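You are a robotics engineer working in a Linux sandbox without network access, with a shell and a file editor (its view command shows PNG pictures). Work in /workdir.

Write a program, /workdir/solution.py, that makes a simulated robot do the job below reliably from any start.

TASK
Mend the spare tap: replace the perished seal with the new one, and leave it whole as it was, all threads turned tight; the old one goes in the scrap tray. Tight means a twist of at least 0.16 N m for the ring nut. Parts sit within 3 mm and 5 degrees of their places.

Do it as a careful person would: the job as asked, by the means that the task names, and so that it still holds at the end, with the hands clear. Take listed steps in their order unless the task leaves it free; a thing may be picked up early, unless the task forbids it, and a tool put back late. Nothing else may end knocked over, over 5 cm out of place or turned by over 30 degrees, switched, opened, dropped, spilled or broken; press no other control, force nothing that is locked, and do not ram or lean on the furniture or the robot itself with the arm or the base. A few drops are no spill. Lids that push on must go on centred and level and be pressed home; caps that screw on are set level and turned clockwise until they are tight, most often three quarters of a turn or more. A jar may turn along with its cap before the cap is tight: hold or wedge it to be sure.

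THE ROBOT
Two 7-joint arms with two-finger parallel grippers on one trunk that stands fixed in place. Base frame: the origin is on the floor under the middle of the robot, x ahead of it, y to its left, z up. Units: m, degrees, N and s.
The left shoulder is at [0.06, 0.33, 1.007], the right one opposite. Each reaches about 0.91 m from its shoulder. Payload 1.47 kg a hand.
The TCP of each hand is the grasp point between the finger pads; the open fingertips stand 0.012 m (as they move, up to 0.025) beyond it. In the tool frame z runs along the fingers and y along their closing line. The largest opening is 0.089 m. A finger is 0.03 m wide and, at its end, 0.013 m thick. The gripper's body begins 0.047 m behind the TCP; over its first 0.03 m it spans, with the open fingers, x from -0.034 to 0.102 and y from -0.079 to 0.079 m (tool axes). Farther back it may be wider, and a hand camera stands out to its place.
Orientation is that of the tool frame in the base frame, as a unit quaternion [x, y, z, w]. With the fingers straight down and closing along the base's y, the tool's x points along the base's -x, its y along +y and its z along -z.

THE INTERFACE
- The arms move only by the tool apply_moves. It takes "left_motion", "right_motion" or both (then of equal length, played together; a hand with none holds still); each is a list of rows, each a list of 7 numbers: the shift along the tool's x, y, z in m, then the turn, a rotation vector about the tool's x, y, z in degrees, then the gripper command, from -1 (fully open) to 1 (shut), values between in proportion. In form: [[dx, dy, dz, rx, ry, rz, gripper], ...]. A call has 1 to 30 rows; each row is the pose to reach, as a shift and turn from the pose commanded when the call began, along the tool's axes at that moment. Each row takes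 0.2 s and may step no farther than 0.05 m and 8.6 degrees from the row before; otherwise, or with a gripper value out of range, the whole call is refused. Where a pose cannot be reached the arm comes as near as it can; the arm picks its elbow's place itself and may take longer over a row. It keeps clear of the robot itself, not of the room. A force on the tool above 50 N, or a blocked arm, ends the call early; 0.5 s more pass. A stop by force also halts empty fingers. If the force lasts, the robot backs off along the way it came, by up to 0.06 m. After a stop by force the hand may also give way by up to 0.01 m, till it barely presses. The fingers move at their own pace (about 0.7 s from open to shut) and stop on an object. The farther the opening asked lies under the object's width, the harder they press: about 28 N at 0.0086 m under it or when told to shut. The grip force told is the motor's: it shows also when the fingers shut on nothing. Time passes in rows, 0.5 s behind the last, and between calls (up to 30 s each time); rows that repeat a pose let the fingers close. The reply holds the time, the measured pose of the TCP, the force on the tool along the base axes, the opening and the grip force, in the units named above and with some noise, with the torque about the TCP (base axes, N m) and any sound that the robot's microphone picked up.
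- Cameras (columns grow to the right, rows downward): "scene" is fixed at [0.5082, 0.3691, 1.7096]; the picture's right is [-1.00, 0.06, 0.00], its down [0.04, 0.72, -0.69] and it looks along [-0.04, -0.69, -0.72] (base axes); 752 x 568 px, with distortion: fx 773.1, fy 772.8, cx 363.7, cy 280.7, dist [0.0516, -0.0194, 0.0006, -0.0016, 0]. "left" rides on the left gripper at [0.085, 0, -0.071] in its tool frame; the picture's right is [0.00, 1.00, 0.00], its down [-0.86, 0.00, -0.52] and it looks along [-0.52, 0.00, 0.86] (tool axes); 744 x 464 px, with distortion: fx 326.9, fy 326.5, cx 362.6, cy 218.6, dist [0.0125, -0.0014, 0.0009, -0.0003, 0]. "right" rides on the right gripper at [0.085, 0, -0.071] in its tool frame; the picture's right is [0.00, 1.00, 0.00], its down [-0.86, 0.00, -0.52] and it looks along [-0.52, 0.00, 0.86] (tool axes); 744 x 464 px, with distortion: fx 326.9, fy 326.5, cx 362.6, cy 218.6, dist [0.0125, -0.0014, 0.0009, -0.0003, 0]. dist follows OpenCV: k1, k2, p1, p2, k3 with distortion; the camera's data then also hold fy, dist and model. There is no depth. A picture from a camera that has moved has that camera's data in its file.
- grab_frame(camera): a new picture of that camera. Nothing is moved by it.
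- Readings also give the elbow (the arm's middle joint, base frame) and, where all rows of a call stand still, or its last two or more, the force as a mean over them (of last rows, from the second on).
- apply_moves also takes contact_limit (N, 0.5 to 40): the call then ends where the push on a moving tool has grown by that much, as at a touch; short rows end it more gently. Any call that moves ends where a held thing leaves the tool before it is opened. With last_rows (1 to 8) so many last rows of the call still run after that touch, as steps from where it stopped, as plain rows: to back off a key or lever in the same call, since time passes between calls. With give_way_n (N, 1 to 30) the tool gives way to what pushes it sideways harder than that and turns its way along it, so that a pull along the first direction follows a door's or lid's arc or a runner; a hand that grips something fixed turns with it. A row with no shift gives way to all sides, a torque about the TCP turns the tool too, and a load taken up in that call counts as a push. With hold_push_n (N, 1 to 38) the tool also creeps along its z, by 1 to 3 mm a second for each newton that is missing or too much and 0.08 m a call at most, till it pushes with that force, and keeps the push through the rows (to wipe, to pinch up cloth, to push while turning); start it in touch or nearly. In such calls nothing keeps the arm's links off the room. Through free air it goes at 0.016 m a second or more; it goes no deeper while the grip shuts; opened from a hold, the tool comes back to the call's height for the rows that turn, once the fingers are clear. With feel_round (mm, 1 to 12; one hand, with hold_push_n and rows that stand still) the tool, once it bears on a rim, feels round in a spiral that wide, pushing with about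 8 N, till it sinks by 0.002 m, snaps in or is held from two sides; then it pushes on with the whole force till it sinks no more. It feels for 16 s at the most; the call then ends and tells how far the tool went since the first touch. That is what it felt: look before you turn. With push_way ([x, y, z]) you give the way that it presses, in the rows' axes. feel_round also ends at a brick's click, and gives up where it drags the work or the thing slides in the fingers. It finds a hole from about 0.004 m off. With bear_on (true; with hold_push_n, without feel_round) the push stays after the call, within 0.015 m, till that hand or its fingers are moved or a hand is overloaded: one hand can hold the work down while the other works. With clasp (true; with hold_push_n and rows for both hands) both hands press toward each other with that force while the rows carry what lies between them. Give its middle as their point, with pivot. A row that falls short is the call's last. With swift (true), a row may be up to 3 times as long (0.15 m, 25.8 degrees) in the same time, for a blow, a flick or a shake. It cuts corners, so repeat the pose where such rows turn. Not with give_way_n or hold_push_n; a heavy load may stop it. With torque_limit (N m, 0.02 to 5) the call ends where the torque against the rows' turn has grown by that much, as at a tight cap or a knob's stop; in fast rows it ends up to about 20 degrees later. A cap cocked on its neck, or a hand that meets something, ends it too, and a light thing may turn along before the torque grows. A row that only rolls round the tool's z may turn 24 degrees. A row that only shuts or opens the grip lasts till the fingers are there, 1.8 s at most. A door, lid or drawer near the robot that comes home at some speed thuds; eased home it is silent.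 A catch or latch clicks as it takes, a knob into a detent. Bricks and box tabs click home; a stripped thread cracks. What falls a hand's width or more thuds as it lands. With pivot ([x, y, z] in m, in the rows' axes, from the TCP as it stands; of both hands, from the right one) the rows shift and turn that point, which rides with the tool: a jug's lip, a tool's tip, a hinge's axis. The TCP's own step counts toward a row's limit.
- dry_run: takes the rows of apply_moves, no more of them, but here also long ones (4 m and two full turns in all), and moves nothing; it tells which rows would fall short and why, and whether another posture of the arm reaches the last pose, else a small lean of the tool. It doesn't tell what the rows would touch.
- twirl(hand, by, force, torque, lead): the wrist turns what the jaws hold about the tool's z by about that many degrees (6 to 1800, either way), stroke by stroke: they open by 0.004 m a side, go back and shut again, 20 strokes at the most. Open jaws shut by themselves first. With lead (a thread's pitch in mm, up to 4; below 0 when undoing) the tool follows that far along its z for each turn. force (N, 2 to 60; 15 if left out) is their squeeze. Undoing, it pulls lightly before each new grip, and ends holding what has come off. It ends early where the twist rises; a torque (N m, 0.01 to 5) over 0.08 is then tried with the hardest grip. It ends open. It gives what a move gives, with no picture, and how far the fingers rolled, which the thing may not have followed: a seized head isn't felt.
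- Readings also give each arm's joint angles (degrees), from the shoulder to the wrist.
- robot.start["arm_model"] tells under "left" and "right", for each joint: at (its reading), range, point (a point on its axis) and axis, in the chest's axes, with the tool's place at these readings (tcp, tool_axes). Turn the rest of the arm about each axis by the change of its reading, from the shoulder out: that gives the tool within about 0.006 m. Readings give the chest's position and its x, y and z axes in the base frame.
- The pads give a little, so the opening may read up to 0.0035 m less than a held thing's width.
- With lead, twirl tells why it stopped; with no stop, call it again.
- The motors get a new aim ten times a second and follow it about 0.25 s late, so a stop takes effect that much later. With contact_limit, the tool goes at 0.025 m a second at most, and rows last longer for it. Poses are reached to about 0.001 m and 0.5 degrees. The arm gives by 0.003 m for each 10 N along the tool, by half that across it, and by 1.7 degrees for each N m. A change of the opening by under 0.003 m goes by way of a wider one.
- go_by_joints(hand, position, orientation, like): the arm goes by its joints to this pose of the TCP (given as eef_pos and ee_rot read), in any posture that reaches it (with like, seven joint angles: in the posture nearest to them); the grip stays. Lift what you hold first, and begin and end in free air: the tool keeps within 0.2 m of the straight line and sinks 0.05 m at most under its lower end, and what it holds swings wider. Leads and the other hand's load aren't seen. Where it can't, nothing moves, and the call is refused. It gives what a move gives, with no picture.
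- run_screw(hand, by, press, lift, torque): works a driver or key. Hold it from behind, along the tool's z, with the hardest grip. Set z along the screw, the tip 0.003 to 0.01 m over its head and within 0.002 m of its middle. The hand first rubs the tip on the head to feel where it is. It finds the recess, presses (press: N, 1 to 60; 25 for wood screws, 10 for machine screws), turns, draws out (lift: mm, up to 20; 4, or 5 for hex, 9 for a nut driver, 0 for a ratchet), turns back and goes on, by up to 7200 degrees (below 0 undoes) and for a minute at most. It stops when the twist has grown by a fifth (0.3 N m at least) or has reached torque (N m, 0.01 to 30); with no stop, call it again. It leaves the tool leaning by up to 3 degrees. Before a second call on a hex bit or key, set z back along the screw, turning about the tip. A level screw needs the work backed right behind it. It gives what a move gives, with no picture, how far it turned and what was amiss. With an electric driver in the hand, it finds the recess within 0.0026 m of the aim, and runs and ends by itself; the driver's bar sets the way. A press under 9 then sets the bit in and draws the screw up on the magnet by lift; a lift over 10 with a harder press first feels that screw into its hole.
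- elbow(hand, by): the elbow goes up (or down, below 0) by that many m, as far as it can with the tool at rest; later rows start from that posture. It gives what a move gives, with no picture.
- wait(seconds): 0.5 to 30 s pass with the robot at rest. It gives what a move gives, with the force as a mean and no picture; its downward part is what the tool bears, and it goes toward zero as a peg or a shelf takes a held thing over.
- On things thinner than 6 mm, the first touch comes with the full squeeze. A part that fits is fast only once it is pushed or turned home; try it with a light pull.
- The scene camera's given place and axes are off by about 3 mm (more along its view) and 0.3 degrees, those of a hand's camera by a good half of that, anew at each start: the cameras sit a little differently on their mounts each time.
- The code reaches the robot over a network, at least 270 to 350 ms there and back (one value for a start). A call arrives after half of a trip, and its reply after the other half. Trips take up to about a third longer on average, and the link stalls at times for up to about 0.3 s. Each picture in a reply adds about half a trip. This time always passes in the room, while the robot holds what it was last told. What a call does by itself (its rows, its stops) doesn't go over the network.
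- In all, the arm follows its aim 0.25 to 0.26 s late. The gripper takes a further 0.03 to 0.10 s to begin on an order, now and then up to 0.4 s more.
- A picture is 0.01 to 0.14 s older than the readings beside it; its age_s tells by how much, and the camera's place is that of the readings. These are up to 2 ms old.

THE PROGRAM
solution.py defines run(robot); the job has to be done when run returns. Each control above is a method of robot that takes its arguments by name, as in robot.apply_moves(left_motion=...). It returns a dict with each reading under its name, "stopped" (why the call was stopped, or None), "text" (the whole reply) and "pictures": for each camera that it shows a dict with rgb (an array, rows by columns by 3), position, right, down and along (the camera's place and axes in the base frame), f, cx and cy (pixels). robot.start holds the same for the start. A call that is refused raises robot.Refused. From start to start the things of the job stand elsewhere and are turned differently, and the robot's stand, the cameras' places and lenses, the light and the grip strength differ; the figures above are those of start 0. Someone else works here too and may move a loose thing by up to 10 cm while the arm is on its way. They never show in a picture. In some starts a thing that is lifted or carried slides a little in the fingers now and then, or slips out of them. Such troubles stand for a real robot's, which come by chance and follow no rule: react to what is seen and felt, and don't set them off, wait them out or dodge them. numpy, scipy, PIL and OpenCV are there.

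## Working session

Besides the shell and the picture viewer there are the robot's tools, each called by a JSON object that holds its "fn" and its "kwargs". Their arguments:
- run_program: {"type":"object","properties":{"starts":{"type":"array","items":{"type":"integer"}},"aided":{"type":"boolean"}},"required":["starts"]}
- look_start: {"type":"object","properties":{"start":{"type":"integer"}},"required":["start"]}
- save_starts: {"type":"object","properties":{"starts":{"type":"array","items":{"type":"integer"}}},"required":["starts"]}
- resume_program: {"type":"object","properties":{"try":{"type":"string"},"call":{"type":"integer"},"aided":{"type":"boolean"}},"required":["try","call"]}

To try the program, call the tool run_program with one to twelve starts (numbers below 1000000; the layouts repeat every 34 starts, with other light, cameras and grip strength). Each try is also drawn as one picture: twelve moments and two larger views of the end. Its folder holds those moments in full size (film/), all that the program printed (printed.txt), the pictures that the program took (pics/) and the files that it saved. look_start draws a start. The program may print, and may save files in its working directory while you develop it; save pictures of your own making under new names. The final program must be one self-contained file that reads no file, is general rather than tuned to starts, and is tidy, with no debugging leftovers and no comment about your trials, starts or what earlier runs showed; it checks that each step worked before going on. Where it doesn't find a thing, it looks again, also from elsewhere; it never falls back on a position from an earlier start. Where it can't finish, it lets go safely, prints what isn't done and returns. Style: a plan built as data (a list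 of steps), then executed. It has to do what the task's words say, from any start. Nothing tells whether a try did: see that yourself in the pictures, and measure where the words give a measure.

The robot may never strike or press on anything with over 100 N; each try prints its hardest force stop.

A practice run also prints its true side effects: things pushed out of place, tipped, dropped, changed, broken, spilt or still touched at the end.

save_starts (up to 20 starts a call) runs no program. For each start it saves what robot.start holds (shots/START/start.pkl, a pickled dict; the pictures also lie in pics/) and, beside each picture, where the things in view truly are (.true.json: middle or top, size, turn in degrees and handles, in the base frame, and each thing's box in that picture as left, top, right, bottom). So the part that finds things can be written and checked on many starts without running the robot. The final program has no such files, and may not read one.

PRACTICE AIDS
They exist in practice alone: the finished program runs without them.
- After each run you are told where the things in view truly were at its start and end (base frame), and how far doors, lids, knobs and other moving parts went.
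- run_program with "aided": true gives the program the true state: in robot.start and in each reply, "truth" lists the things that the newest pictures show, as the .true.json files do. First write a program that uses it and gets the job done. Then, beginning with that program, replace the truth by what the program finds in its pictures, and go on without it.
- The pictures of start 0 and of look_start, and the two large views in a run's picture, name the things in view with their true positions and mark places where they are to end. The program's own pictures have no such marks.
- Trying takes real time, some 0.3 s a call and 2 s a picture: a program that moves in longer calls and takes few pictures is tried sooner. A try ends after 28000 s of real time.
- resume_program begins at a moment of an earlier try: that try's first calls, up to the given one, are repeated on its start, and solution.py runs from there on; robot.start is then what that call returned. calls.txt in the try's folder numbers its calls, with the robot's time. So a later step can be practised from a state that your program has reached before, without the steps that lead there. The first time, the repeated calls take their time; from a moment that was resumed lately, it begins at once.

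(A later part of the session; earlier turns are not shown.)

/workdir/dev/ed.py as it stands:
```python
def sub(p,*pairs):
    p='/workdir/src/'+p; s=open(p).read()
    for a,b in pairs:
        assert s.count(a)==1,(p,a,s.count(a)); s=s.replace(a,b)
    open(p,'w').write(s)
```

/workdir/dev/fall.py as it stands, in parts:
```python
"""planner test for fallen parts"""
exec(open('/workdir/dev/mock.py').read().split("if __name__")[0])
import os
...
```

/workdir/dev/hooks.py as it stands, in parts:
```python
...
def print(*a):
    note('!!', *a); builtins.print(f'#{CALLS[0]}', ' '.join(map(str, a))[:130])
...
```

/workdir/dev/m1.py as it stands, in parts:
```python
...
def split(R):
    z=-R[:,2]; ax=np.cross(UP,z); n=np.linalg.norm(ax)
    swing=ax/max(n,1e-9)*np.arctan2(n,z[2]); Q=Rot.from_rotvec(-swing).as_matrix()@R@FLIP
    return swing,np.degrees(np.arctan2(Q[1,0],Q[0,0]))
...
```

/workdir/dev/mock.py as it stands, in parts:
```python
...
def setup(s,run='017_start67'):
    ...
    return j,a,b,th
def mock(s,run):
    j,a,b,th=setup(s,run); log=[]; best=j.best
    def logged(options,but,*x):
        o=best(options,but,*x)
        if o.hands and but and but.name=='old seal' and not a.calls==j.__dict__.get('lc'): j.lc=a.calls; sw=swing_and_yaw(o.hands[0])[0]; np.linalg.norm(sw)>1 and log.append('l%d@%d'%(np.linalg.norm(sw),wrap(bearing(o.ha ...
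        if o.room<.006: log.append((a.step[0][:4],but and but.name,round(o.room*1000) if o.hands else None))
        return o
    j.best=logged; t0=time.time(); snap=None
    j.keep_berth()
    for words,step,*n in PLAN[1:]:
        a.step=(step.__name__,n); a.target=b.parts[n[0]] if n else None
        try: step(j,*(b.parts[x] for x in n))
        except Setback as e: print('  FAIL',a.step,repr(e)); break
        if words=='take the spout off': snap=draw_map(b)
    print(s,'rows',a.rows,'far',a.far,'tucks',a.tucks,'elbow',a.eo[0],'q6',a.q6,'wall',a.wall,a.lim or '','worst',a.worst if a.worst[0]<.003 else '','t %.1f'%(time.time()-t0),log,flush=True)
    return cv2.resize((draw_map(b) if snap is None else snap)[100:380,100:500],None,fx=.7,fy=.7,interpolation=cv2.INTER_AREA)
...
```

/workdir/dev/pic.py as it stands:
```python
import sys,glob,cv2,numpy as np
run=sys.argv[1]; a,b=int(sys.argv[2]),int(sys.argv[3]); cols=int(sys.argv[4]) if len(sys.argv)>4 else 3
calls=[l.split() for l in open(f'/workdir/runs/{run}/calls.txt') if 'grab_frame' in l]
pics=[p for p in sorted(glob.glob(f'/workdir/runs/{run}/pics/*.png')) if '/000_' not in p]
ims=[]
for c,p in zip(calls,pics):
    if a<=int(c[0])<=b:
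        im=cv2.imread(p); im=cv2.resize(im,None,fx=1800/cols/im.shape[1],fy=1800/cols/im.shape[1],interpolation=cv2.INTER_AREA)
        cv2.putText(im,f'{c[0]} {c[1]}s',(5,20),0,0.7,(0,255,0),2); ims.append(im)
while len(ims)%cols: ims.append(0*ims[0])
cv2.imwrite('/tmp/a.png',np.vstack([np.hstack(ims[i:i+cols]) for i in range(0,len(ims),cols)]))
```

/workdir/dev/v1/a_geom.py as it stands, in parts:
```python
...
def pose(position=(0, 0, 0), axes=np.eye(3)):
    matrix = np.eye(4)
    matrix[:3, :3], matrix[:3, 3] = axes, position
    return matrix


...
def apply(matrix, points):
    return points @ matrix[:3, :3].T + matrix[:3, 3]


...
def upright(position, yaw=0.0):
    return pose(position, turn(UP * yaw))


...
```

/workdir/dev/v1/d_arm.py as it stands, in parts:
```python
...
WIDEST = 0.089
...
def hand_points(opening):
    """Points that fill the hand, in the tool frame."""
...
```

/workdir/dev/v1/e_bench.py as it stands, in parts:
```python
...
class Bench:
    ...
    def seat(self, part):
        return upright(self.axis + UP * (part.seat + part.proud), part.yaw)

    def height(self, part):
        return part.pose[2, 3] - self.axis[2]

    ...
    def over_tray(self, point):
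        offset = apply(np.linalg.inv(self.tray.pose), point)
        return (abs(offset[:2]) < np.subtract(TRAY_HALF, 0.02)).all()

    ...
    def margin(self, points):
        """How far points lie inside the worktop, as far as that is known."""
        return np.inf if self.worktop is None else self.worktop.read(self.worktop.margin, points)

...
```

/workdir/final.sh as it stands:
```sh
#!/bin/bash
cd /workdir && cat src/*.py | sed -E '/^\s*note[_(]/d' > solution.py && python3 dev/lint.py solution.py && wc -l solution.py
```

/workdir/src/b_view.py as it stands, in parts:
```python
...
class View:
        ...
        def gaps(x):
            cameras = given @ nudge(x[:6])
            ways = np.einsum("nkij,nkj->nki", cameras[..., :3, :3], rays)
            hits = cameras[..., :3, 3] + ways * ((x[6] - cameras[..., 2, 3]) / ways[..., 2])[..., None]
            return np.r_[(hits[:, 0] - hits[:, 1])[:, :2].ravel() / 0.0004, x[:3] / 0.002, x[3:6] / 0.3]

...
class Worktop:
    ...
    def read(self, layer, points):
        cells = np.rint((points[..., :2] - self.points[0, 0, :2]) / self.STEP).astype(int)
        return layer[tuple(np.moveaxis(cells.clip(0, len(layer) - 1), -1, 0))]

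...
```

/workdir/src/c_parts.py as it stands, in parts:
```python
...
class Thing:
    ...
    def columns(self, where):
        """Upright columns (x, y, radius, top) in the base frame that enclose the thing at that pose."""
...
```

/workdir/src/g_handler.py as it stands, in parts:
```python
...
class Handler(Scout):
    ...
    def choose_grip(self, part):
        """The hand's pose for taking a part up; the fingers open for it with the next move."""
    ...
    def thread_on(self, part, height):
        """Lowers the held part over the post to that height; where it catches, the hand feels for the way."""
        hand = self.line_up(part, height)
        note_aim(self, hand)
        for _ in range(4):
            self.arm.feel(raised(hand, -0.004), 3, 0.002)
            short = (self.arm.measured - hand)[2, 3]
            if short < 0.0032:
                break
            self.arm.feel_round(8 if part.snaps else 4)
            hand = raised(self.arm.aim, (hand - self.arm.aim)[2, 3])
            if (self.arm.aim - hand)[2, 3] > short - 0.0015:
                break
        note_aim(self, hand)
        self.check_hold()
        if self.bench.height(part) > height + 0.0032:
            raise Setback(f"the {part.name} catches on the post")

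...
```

```bash
cd /workdir; python3 - <<'E'
exec(open('/workdir/dev/ed.py').read())
sub('g_handler.py',
("""            if short < 0.0032:
                break
""","""            if short < 0.0032 or self.arm.snapped:
                break
"""),
("""        if self.bench.height(part) > height + 0.0032:
""","""        if self.bench.height(part) > height + 0.0032 and not self.arm.snapped:
"""))
E
grep -h -B1 -A3 "heard: snap" runs/047_start381/log.txt runs/047_start399/log.txt runs/047_start411/log.txt | grep -v sight | sed -E 's/ q \[[^]]*\]//' | cut -c1-150 | head -40; grep -n "snapped" src/*.py; ./final.sh; mkdir -p dev/v2; cp src/*.py dev/v2/
```

```text
   aim [-1.  -0.2 56.7]
280 [721] 30 c [ 0.5898 -0.1101  1.0469] y30 l0 F [-0.4  0.2  0. ] T 0.01 op 0.0548 heard: snap stopped in row 30 (right hand): the force on the tool 
   aim [0.  0.1 0.7]
281 [722] 5  [ 0.5898 -0.1101  1.0469] y30 l1 F [-1.9 -2.6  3.9] T 0.06 op 0.0548
282 [724] 3  [ 0.5898 -0.1101  1.0469] y30 l1 F [-2.  -3.6  0.8] T 0.08 op 0.0548
--
297 [755] 16 c [ 0.5911 -0.1094  1.0942] y-179 l0 F [ 0.9 -0.9 -0.6] T -0.01 op 0.0379 stopped in row 8 (right hand): the force on the tool changed by
298 [759] 2 hfp [ 0.5915 -0.1101  1.0816] y-179 l0 F [ 1.  -0.6  4.1] T 0.0 op 0.0379 the right tool went since the first touch: [0.0009, -0.0006, -0.
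299 [760] 4 c [ 0.5915 -0.1101  1.0816] y-179 l0 F [0.  0.3 0.1] T -0.02 op 0.0379 stopped in row 3 (right hand): the force on the tool changed by as 
   aim [ 0.   0.  -0.1]
300 [762] 5  [ 0.5915 -0.1101  1.0817] y-179 l0 F [-0.1 -0.9  5.7] T 0.0 op 0.0379
--
   aim [ 0.6  0.4 56.3]
288 [783] 30 c [ 0.4398 -0.16    1.0459] y-30 l0 F [-0.6 -1.3 -1.1] T -0.03 op 0.0553 heard: snap stopped in row 30 (right hand): the force on the too
   aim [-0.3 -0.3  0.7]
289 [784] 5  [ 0.4398 -0.16    1.0459] y-30 l0 F [-3.  -4.   5.2] T -0.03 op 0.0553
290 [786] 3  [ 0.4398 -0.16    1.0459] y-30 l0 F [-0.7 -4.1  0. ] T 0.05 op 0.0553
--
   aim [ 0.4 -2.3 22.9]
306 [823] 16 c [ 0.4407 -0.16    1.0791] y-179 l0 F [ 0.4 -1.4 -0.6] T -0.01 op 0.038 heard: snap stopped in row 14 (right hand): the force on the too
   aim [ 0.2 -0.6  0.9]
307 [825] 5  [ 0.4407 -0.16    1.0791] y-179 l0 F [-1.6 -2.7  2.6] T -0.02 op 0.038
308 [827] 3  [ 0.4407 -0.16    1.0791] y-179 l0 F [-0.9 -2.7 -2.3] T 0.0 op 0.038
--
   aim [-0.2 -0.1 56.4]
289 [760] 30 c [ 0.4898 -0.11    1.0479] y0 l0 F [-1.4 -1.  -1.7] T -0.02 op 0.0548 heard: snap stopped in row 30 (right hand): the force on the tool 
   aim [-0.2  0.3  0. ]
290 [762] 5  [ 0.4898 -0.11    1.0479] y0 l0 F [-1.7 -1.5  4.1] T 0.04 op 0.0548
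291 [763] 3  [ 0.4898 -0.11    1.0479] y0 l0 F [-0.6 -0.8  2.6] T 0.03 op 0.0548
--
308 [804] 16 c [ 0.489  -0.1101  1.0851] y180 l0 F [ 1.7 -0.3 -0.5] T 0.03 op 0.0381 stopped in row 11 (right hand): the force on the tool changed by 
309 [806] 2 hfp [ 0.4893 -0.1102  1.0796] y180 l0 F [ 1.6 -0.6  3.6] T -0.03 op 0.0381 the right tool went since the first touch: [0.0004, 0.0003, -0.
310 [808] 4 c [ 0.4893 -0.1102  1.0796] y180 l0 F [-0.3  0.   0.3] T -0.01 op 0.0381 stopped in row 3 (right hand): the force on the tool changed by a
   aim [ 0.   0.  -0.5]
311 [810] 5  [ 0.4893 -0.1102  1.0796] y180 l0 F [-0.9 -1.   6.7] T 0.0 op 0.0381
src/d_arm.py:54:        self.snapped = False        # whether a push fit was last heard to take rather than to let go
src/d_arm.py:141:            self.snapped = sound == "snap"
src/g_handler.py:252:            if short < 0.0032 or self.arm.snapped:
src/g_handler.py:260:        if self.bench.height(part) > height + 0.0032 and not self.arm.snapped:
src/g_handler.py:269:            if self.arm.snapped:
src/h_job.py:89:        self.arm.snapped = False
undefined: []
unused: ['run']
attrs stored, never read: []
longest line 128
1787 solution.py
```

{"fn": "run_program", "kwargs": {"starts": [512,517,521,526,531,536], "aided": false}}

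```text
start 512: the program ran to its end; ended at 882 s after 335 calls; force stops 0; side effects: none; picture: runs/048_start512/film.png
truly, at the start (base frame, m): new seal middle [0.506, -0.038, 0.904], turned -44.0 degrees; swivel spout middle [0.44, -0.096, 1.0], turned -90.0 degrees; slip ring middle [0.44, -0.159, 1.014], turned -90.0 degrees; tap shroud middle [0.44, -0.16, 1.036], turned -90.0 degrees; tap handle middle [0.406, -0.16, 1.07], turned -90.0 degrees; perished seal middle [0.44, -0.16, 0.964], turned -90.0 degrees; scrap top [0.402, -0.313, 0.904], turned -148.0 degrees; scrap tray middle [0.402, -0.313, 0.911], turned -148.0 degrees
truly, at the end (base frame, m): new seal middle [0.44, -0.16, 0.964], turned 162.0 degrees; swivel spout middle [0.439, -0.096, 1.0], turned -89.0 degrees; slip ring middle [0.44, -0.16, 1.014], turned -105.0 degrees; tap shroud middle [0.44, -0.16, 1.036], turned -180.0 degrees; tap handle middle [0.406, -0.16, 1.07], turned -90.0 degrees; perished seal middle [0.403, -0.312, 0.908], turned -73.0 degrees; scrap top [0.402, -0.313, 0.904], turned -148.0 degrees; scrap tray middle [0.402, -0.313, 0.911], turned -148.0 degrees; kettle switch middle [0.693, -0.238, 0.938], turned to 0.0 degrees (shut 0.0, open 14.0)
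truly, parts that move: kettle lid turns from 0 (shut) to 82 (open) degrees: -0 at the start, -0 to -0 on the way, -0 at the end; kettle switch turns from 0 (shut) to 14 (open) degrees: 0 at the start, 0 to 0 on the way, 0 at the end; kitchen scale tare button slides from 0 (shut) to 2 (open) mm: -0 at the start, -0 to -0 on the way, -0 at the end; middle cupboard drawer slides from 0 (shut) to 473 (open) mm: 0 at the start, 0 to 0 on the way, 0 at the end
The ring nut is tight at 0.24 N m.
The tap is mended.

start 517: the program ran to its end; ended at 820 s after 316 calls; force stops 0; side effects: none; picture: runs/048_start517/film.png
truly, at the start (base frame, m): new seal middle [0.448, -0.327, 0.904], turned 164.0 degrees; swivel spout middle [0.59, -0.046, 1.0], turned -90.0 degrees; slip ring middle [0.59, -0.109, 1.014], turned -90.0 degrees; tap shroud middle [0.59, -0.11, 1.036], turned -90.0 degrees; tap handle middle [0.556, -0.11, 1.07], turned -90.0 degrees; perished seal middle [0.59, -0.11, 0.964], turned -90.0 degrees; scrap top [0.591, -0.3, 0.904], turned -49.0 degrees
truly, at the end (base frame, m): new seal middle [0.59, -0.11, 0.964], turned -156.0 degrees; swivel spout middle [0.588, -0.047, 1.0], turned -89.0 degrees; slip ring middle [0.59, -0.11, 1.014], turned -169.0 degrees; tap shroud middle [0.59, -0.11, 1.036], turned 179.0 degrees; tap handle middle [0.556, -0.11, 1.07], turned -90.0 degrees; perished seal middle [0.589, -0.303, 0.908], turned -28.0 degrees; scrap top [0.591, -0.301, 0.904], turned -49.0 degrees; scrap tray middle [0.591, -0.301, 0.911], turned -49.0 degrees
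truly, parts that move: kettle switch turns from 0 (shut) to 14 (open) degrees: 0 at the start, 0 to 0 on the way, 0 at the end; kitchen scale tare button slides from 0 (shut) to 2 (open) mm: -0 at the start, -0 to -0 on the way, -0 at the end; left pan cupboard door turns from 0 (shut) to 108 (open) degrees: 0 at the start, 0 to 0 on the way, 0 at the end; middle cupboard drawer slides from 0 (shut) to 473 (open) mm: 0 at the start, 0 to 0 on the way, 0 at the end; right pan cupboard door turns from 0 (shut) to 108 (open) degrees: 0 at the start, 0 to 0 on the way, 0 at the end
The ring nut is tight at 0.24 N m.
The tap is mended.

start 521: the program ran to its end; ended at 780 s after 314 calls; force stops 0; side effects: none; picture: runs/048_start521/film.png
truly, at the start (base frame, m): new seal middle [0.473, -0.191, 0.904], turned 39.0 degrees; swivel spout middle [0.54, 0.004, 1.0], turned -90.0 degrees; slip ring middle [0.54, -0.059, 1.014], turned -90.0 degrees; tap shroud middle [0.54, -0.06, 1.036], turned -90.0 degrees; tap handle middle [0.506, -0.06, 1.07], turned -90.0 degrees; perished seal middle [0.54, -0.06, 0.964], turned -90.0 degrees; scrap top [0.613, -0.222, 0.904], turned -116.0 degrees
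truly, at the end (base frame, m): new seal middle [0.54, -0.06, 0.964], turned -26.0 degrees; swivel spout middle [0.54, 0.004, 1.0], turned -90.0 degrees; slip ring middle [0.54, -0.059, 1.014], turned -134.0 degrees; tap shroud middle [0.54, -0.06, 1.036], turned 30.0 degrees; tap handle middle [0.506, -0.06, 1.07], turned -90.0 degrees; perished seal middle [0.613, -0.221, 0.908], turned -107.0 degrees; scrap top [0.614, -0.221, 0.904], turned -116.0 degrees; scrap tray middle [0.614, -0.221, 0.911], turned -116.0 degrees
truly, parts that move: kettle switch turns from 0 (shut) to 14 (open) degrees: 0 at the start, 0 to 0 on the way, 0 at the end; kettle lid turns from 0 (shut) to 82 (open) degrees: -0 at the start, -0 to -0 on the way, -0 at the end; kitchen scale tare button slides from 0 (shut) to 2 (open) mm: -0 at the start, -0 to -0 on the way, -0 at the end; left pan cupboard door turns from 0 (shut) to 108 (open) degrees: 0 at the start, 0 to 0 on the way, 0 at the end; right pan cupboard door turns from 0 (shut) to 108 (open) degrees: 0 at the start, 0 to 0 on the way, 0 at the end; middle cupboard drawer slides from 0 (shut) to 473 (open) mm: 0 at the start, 0 to 0 on the way, 0 at the end
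The ring nut is tight at 0.24 N m.
The tap is mended.

start 526: the program ran to its end; ended at 822 s after 314 calls; force stops 0; side effects: none; picture: runs/048_start526/film.png
truly, at the start (base frame, m): new seal middle [0.438, -0.207, 0.904], turned 31.0 degrees; swivel spout middle [0.54, -0.096, 1.0], turned -90.0 degrees; slip ring middle [0.54, -0.159, 1.014], turned -90.0 degrees; tap shroud middle [0.54, -0.16, 1.036], turned -90.0 degrees; tap handle middle [0.506, -0.16, 1.07], turned -90.0 degrees; perished seal middle [0.54, -0.16, 0.964], turned -90.0 degrees; scrap top [0.587, -0.301, 0.904], turned 10.0 degrees; scrap tray middle [0.587, -0.301, 0.911], turned 10.0 degrees
truly, at the end (base frame, m): new seal middle [0.54, -0.16, 0.964], turned -20.0 degrees; swivel spout middle [0.541, -0.097, 1.0], turned -91.0 degrees; slip ring middle [0.539, -0.16, 1.014], turned -107.0 degrees; tap shroud middle [0.54, -0.16, 1.036], turned -90.0 degrees; tap handle middle [0.506, -0.16, 1.07], turned -90.0 degrees; perished seal middle [0.586, -0.298, 0.908], turned -132.0 degrees; scrap top [0.587, -0.301, 0.904], turned 10.0 degrees; scrap tray middle [0.587, -0.301, 0.911], turned 10.0 degrees
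truly, parts that move: kettle switch turns from 0 (shut) to 14 (open) degrees: 0 at the start, 0 to 0 on the way, 0 at the end; kettle lid turns from 0 (shut) to 82 (open) degrees: -0 at the start, -0 to -0 on the way, -0 at the end; kitchen scale tare button slides from 0 (shut) to 2 (open) mm: -0 at the start, -0 to -0 on the way, -0 at the end; right pan cupboard door turns from 0 (shut) to 108 (open) degrees: 0 at the start, 0 to 0 on the way, 0 at the end; middle cupboard drawer slides from 0 (shut) to 473 (open) mm: 0 at the start, 0 to 0 on the way, 0 at the end; left pan cupboard door turns from 0 (shut) to 108 (open) degrees: 0 at the start, 0 to 0 on the way, 0 at the end
The ring nut is tight at 0.26 N m.
The tap is mended.

start 531: the program ran to its end; ended at 867 s after 335 calls; force stops 0; side effects: none; picture: runs/048_start531/film.png
truly, at the start (base frame, m): new seal middle [0.462, -0.218, 0.904], turned -8.0 degrees; swivel spout middle [0.54, 0.004, 1.0], turned -90.0 degrees; slip ring middle [0.54, -0.059, 1.014], turned -90.0 degrees; tap shroud middle [0.54, -0.06, 1.036], turned -90.0 degrees; tap handle middle [0.506, -0.06, 1.07], turned -90.0 degrees; perished seal middle [0.54, -0.06, 0.964], turned -90.0 degrees; scrap top [0.607, -0.199, 0.904], turned -116.0 degrees
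truly, at the end (base frame, m): new seal middle [0.54, -0.06, 0.964], turned -24.0 degrees; swivel spout middle [0.54, 0.003, 1.0], turned -91.0 degrees; slip ring middle [0.539, -0.06, 1.014], turned -137.0 degrees; tap shroud middle [0.54, -0.06, 1.036], turned -33.0 degrees; tap handle middle [0.506, -0.06, 1.07], turned -90.0 degrees; perished seal middle [0.605, -0.198, 0.908], turned -104.0 degrees; scrap top [0.607, -0.199, 0.904], turned -116.0 degrees; scrap tray middle [0.607, -0.199, 0.911], turned -116.0 degrees
truly, parts that move: kettle switch turns from 0 (shut) to 14 (open) degrees: 0 at the start, 0 to 0 on the way, 0 at the end; kettle lid turns from 0 (shut) to 82 (open) degrees: -0 at the start, -0 to -0 on the way, -0 at the end; kitchen scale tare button slides from 0 (shut) to 2 (open) mm: -0 at the start, -0 to -0 on the way, -0 at the end; right pan cupboard door turns from 0 (shut) to 108 (open) degrees: 0 at the start, 0 to 0 on the way, 0 at the end; middle cupboard drawer slides from 0 (shut) to 473 (open) mm: 0 at the start, 0 to 0 on the way, 0 at the end
Setback (put the spout back): stopped in row 9 (right hand): the held thing left the tool; the commanded pose is now the measured one
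The ring nut is tight at 0.26 N m.
The tap is mended.

start 536: the program ran to its end; ended at 1000 s after 385 calls; force stops 0; side effects: none; picture: runs/048_start536/film.png
truly, at the start (base frame, m): new seal middle [0.355, -0.192, 0.904], turned 17.0 degrees; swivel spout middle [0.44, 0.004, 1.0], turned -90.0 degrees; slip ring middle [0.44, -0.059, 1.014], turned -90.0 degrees; tap shroud middle [0.44, -0.06, 1.036], turned -90.0 degrees; tap handle middle [0.406, -0.06, 1.07], turned -90.0 degrees; perished seal middle [0.44, -0.06, 0.964], turned -90.0 degrees; scrap top [0.5, -0.241, 0.904], turned -102.0 degrees; scrap tray middle [0.5, -0.241, 0.911], turned -102.0 degrees
truly, at the end (base frame, m): new seal middle [0.44, -0.06, 0.964], turned 21.0 degrees; swivel spout middle [0.44, 0.003, 1.0], turned -91.0 degrees; slip ring middle [0.44, -0.06, 1.014], turned -77.0 degrees; tap shroud middle [0.44, -0.06, 1.036], turned -61.0 degrees; tap handle middle [0.406, -0.06, 1.07], turned -90.0 degrees; perished seal middle [0.497, -0.237, 0.908], turned -27.0 degrees; scrap top [0.502, -0.236, 0.904], turned -102.0 degrees; scrap tray middle [0.502, -0.236, 0.911], turned -102.0 degrees
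truly, parts that move: kettle lid turns from 0 (shut) to 82 (open) degrees: -0 at the start, -0 to -0 on the way, -0 at the end; kettle switch turns from 0 (shut) to 14 (open) degrees: 0 at the start, 0 to 0 on the way, 0 at the end; kitchen scale tare button slides from 0 (shut) to 2 (open) mm: -0 at the start, -0 to -0 on the way, -0 at the end; middle cupboard drawer slides from 0 (shut) to 473 (open) mm: 0 at the start, 0 to 0 on the way, 0 at the end; right pan cupboard door turns from 0 (shut) to 108 (open) degrees: 0 at the start, 0 to 0 on the way, 0 at the end
Setback (take the handle off): stopped in row 14 (right hand): the held thing left the tool; the commanded pose is now the measured one
Setback (take the handle off): something is in the way of the handle
Setback (take the handle off): something is in the way of the handle
Setback (take the handle off): something is in the way of the handle
Setback (take the handle off): something is in the way of the handle
Setback (take the handle off): something is in the way of the handle
The ring nut is tight at 0.26 N m.
The tap is mended.
```

```bash
cd /workdir; awk '$4=="grab_frame"{printf "%s@%s ",$1,$2}' runs/048_start536/calls.txt | cut -c1-600; echo;  awk '$4=="grab_frame"{printf "%s@%s ",$1,$2}' runs/048_start531/calls.txt | cut -c200-600; python3 dev/pic.py 048_start536 16 110 4; cp /tmp/a.png /tmp/b.png; python3 dev/pic.py 048_start531 160 200 4
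```

```text
4@12.8 7@17.5 9@20.2 11@25.6 14@33.1 16@36.9 18@69.1 23@78.9 27@90.0 29@94.8 31@100.0 36@140.3 42@151.4 44@155.6 50@166.6 52@171.0 58@182.3 60@186.5 66@198.1 68@201.2 74@212.8 76@221.6 81@233.4 88@251.9 90@258.2 95@271.1 102@291.7 105@300.6 154@417.9 162@442.3 165@451.9 171@466.7 177@481.2 179@486.5 186@504.5 192@519.6 195@527.9 202@547.2 205@555.3 211@564.5 212@565.2 215@570.9 221@582.6 223@588.1 230@608.5 232@612.0 238@623.2 240@629.6 247@652.9 249@658.8 255@670.8 257@676.2 263@691.3 266@701.0 272@712.6 275@722.0 280@733.8 282@738.1 332@869.5 334@874.1 336@880.6 339@891.7 345@904.0 348@914.6

.8 148@394.4 154@404.4 155@405.3 157@410.7 163@422.5 165@429.2 171@445.3 174@450.3 182@465.0 185@470.6 187@474.3 189@500.7 195@512.0 197@517.8 203@537.4 205@544.1 211@556.0 213@563.0 220@584.3 222@589.9 228@601.5 230@607.4 235@619.5 237@623.9 286@748.1 288@751.9 290@755.6 292@762.7 298@774.3 301@784.1 308@800.6 311@805.7 317@818.0 319@825.2 326@839.7 329@848.7 331@854.4 333@860.6 334@861.8 
```

View /tmp/b.png

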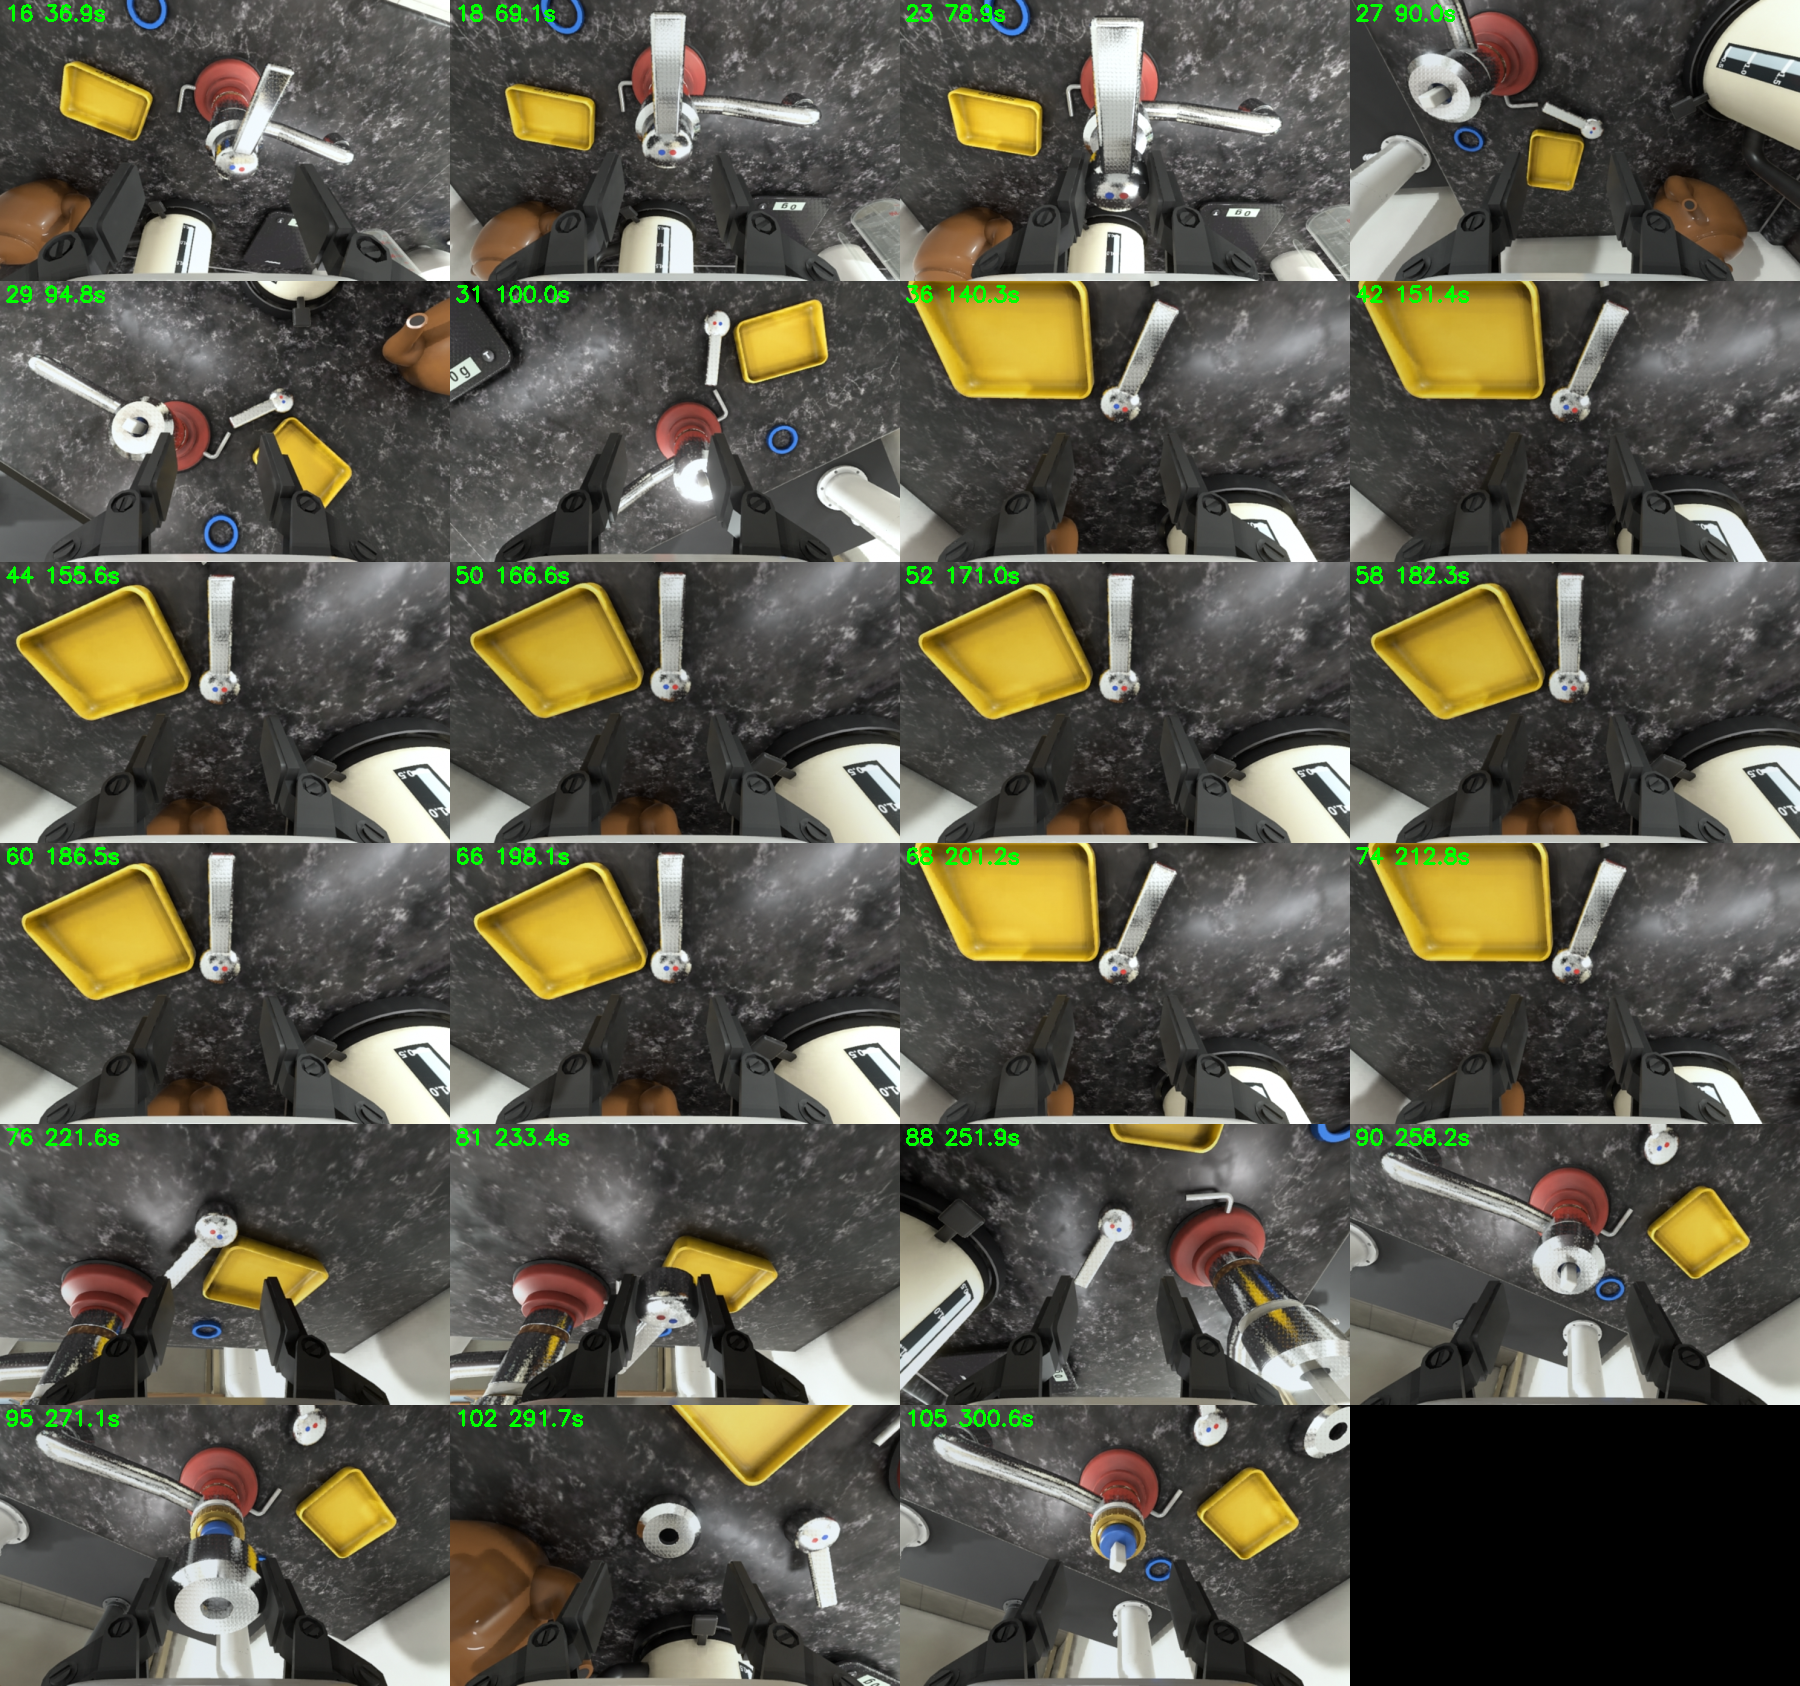

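View /tmp/a.png

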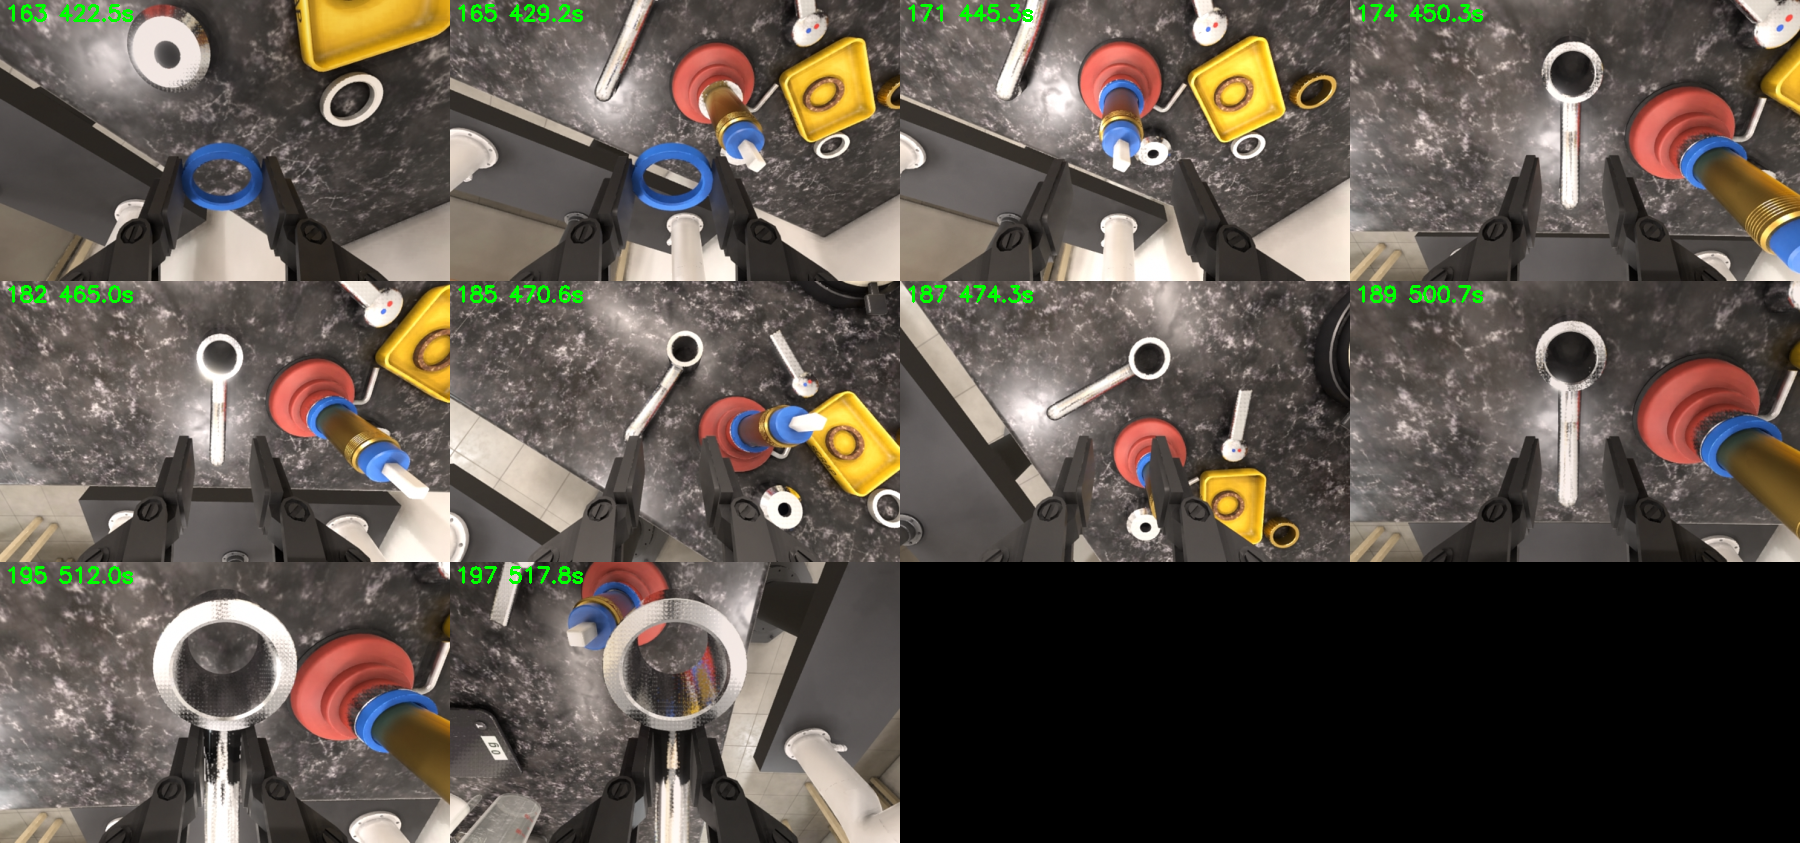

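```bash
cd /workdir; cat dev/fall.py; cat > dev/cramp.py <<'E'
"""how often the chosen grip has room, for parts lying close to the tray or the stand"""
import sys
src=open('/workdir/dev/mock.py').read(); exec(src[:src.index('def mock(')])
names=sys.argv[1].split(','); N=int(sys.argv[2]); FAILS=int(sys.argv[3]) if len(sys.argv)>3 else 1
ORDER=['handle','shroud','ring nut','slip ring','spout','old seal']
base={}
for name in names:
    out=[]
    for seed in range(N):
        d=np.random.default_rng(seed); s=[26,3,9,24,14,0][seed%6]
        if s not in base: base[s]=setup(s)
        j,a,b,th=base[s]
        for n in ORDER: b.parts[n].pose=b.seat(b.parts[n]) if ORDER.index(n)>ORDER.index(name) else None
        p=b.parts[name]; rest=p.rests[0] if seed%3 or name not in('handle','spout') else p.rests[1+seed%2]
        near=[b.tray,b.tap][seed//3%2]
        while True:
            P=upright(np.r_[near.pose[:2,3]+d.uniform(-.16,.16,2),.9],d.random()*360)@rest; pts=apply(P,p.shape.spots)
            g=np.maximum(*b.gaps(pts,p)).min(); c=near.columns(near.pose); gn=np.maximum(cdist(pts[:,:2],c[:,:2])-c[:,2],pts[:,None,2]-c[:,3]).min()
            if 0<g and gn<.012 and b.margin(pts).min()>.01 and not b.over_tray(pts.mean(0)): break
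        p.pose=P; j.failures=[np.eye(4)]*FAILS; j.held=None; t0=time.time()
        try:
            h=j.choose_grip(p); play=(1-a.command)/2*WIDEST
            pts=apply(h,hand_points(round(play,4))); room=np.maximum(*b.gaps(pts,p)).min()
            out.append(f"{'U' if rest is p.rests[0] else 'S'}{near.name[0]}{'m' if j.makeshift else 'p'}{room*1e3:.0f}"+('!' if room<.001 else ''))
        except Setback as e: out.append('reach!')
    print(name,sum('!' in o for o in out),'bad of',N,' '.join(out),flush=True)
E
export OMP_NUM_THREADS=1 OPENBLAS_NUM_THREADS=1; time (timeout 500 python3 dev/cramp.py handle,shroud 24 > /tmp/c1.txt 2>&1 & timeout 500 python3 dev/cramp.py "spout,ring nut,slip ring" 24 > /tmp/c2.txt 2>&1; wait); cat /tmp/c1.txt /tmp/c2.txt
```

```text
"""planner test for fallen parts"""
exec(open('/workdir/dev/mock.py').read().split("if __name__")[0])
import os
def settle_down(p,rng):
    up=p.pose[2,:3]; ang=[np.degrees(np.arccos(np.clip(up@r[2,:3],-1,1))) for r in p.rests]
    if p.round:
        t=np.degrees(np.arccos(np.clip(up[2],-1,1))); k=0 if t<50 else (1 if t>135 else 2) if p.name=='shroud' else 0
    else:
        ang=np.array(ang[:4]); ang[0]+=5; k=int(np.argmin(ang))
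    r=p.rests[k]; A=p.pose[:3,:3]@r[:3,:3].T
    if p.round and k==2: yaw=bearing(p.pose[:3,2])-bearing(r[:3,2])
    else: yaw=np.degrees(np.arctan2(A[1,0]-A[0,1],A[0,0]+A[1,1]))
    m=p.middle
    if k: yaw+=rng.normal()*(50 if p.name=='handle' else 10); m=m+rng.normal(size=3)*.015
    p.pose=upright(np.r_[m[:2],.9],yaw)@r
    return k
def trial(name,seed):
    rng=np.random.default_rng(seed); s=int(rng.integers(34)); j,a,b,th=setup(s,['017_start100','017_start67'][s%2]); j.keep_berth()
    order=['handle','shroud','ring nut','slip ring','spout']
    for n in order[:order.index(name)] if name in order else order:
        q=b.parts[n]; hold=np.linalg.inv(min(grips(q),key=lambda g:g[0])[1]); q.pose=j.choose_spot(q,hold,q.rests[0])@hold
    p=b.parts[name]; hold=np.linalg.inv(next(grips(p))[1]); goal=(j.choose_spot(p,hold,p.rests[0])@hold)[:3,3]
    cols=b.columns(p)
    while True:
        k=int(rng.integers(len(p.rests))); c=b.axis+rng.random()*(goal-b.axis)+rng.normal(size=3)*.06; c[2]=.9
        P=upright(c,rng.random()*360)@p.rests[k]; pts=apply(P,p.shape.spots)
        gap=np.maximum(cdist(pts[:,:2],cols[:,:2])-cols[:,2],pts[:,2:]-cols[:,3]).min()
        if 0<gap<float(os.environ.get('GAP',1)) and b.worktop.read(b.worktop.margin,pts).min()>0: break
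    p.pose=P; log=[]; a.unfold(tool(b.axis+[-.1,-.1,.28],a.azimuth(b.axis))); a.lim=set(); a.step=name; a.target=p; a.worst=(1,''); a.wall=(0,'')
    cg=j.choose_grip; best=j.best; last=[None]
    def logged(*x): last[0]=best(*x); return last[0]
    def grip(part):
        h=cg(part); log.append('g%d%s'%(round(1000*j.clearance(h,j.width+.009,part)),'m'*j.makeshift)); return h
    j.choose_grip=grip
    def hunt(t): log.append('t%d>%d'%(tilt_of(t.pose),settle_down(t,rng)))
    cx=j.coax
    def coax(t):
        j.hunt=lambda t:None; r=cx(t); j.hunt=hunt; log.append('COAX%d'%r); return r
    j.coax=coax
    j.hunt=hunt; res='ok'
    try: j.fetch(p)
    except Setback as e: res=str(e)
    bad=res!='ok' or a.worst[0]<-.004 or a.wall[0]>.37
    print('BAD' if bad else '   ',name,seed,'L',s,'rest',k,'at',((c-b.axis)[:2]*100).round(),'gap %d'%(gap*1000),*log,res,'worst',a.worst[0],*(('wall',a.wall[0],*a.wall[2:]) if a.wall[0]>.3 else ()),[x[1] for x in a.lim] or '',flush=True)
    return bad
if __name__=='__main__':
    n=sum(trial(sys.argv[1],i) for i in range(int(sys.argv[2]),int(sys.argv[3]))); print('bad',n)
handle 5 bad of 24 Ssm19 Usm33 Usp23 Stm0! Utp21 Utp-1! Ssm3 Usp27 Usp2 Stm2 Utm30 Utm11 Ssm2 Usp40 Usp57 Stm-2! Utp13 Utm2 Ssm15 Usp32 Usp15 Stm0! Utp-4! Utm14
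shroud 4 bad of 24 Usp15 Usp23 Usp15 Utp7 Utp-1! Utm8 Usp16 Usp12 Usp14 Utp-1! Utp4 Utp8 Usp21 Usp16 Usp19 Utp-1! Utp18 Utp2 Usp5 Usp16 Usp10 Utp8 Utp15 Utp1!
spout 9 bad of 24 Ssm-3! Usp52 Usp-3! Stm36 Utp19 Utm3 Ssm1! Usm2 Usp0! Stm7 Utp46 Utm52 Ssm0! Usp0! Usp24 Stm53 Utp32 Utp-4! Ssm8 Usp10 Usm29 Stm-2! Utm-0! Utp35
ring nut 4 bad of 24 Usp16 Usp19 Usp15 Utp1 Utm5 Utm14 Usp14 Usp11 Usp12 Utp6 Utm1! Utm-2! Usp22 Usp16 Usp2 Utm8 Utp19 Utp4 Usp8 Usp6 Usp5 Utp1! Utp14 Utp-9!
slip ring 8 bad of 24 Usp16 Usp19 Usp15 Utp1 Utp0! Utp-1! Usp14 Usp12 Usp13 Utp6 Utp-3! Utp-2! Usp21 Usp16 Usp0! Utp1! Utp19 Utp4 Usp7 Usp6 Usp5 Utp1! Utp14 Utp-9!
real	1m17.572s
user	1m58.038s
sys	0m1.248s
```

```bash
cd /workdir; ls; diff -rq src dev/v2; wc -l solution.py; md5sum solution.py; cat final.sh
```

```text
build.sh
dev
final.sh
pics
runs
shots
solution.py
src
start0
tab.py
1787 solution.py
4dba512425abc7f29ff9238ec1baa129  solution.py
#!/bin/bash
cd /workdir && cat src/*.py | sed -E '/^\s*note[_(]/d' > solution.py && python3 dev/lint.py solution.py && wc -l solution.py
```

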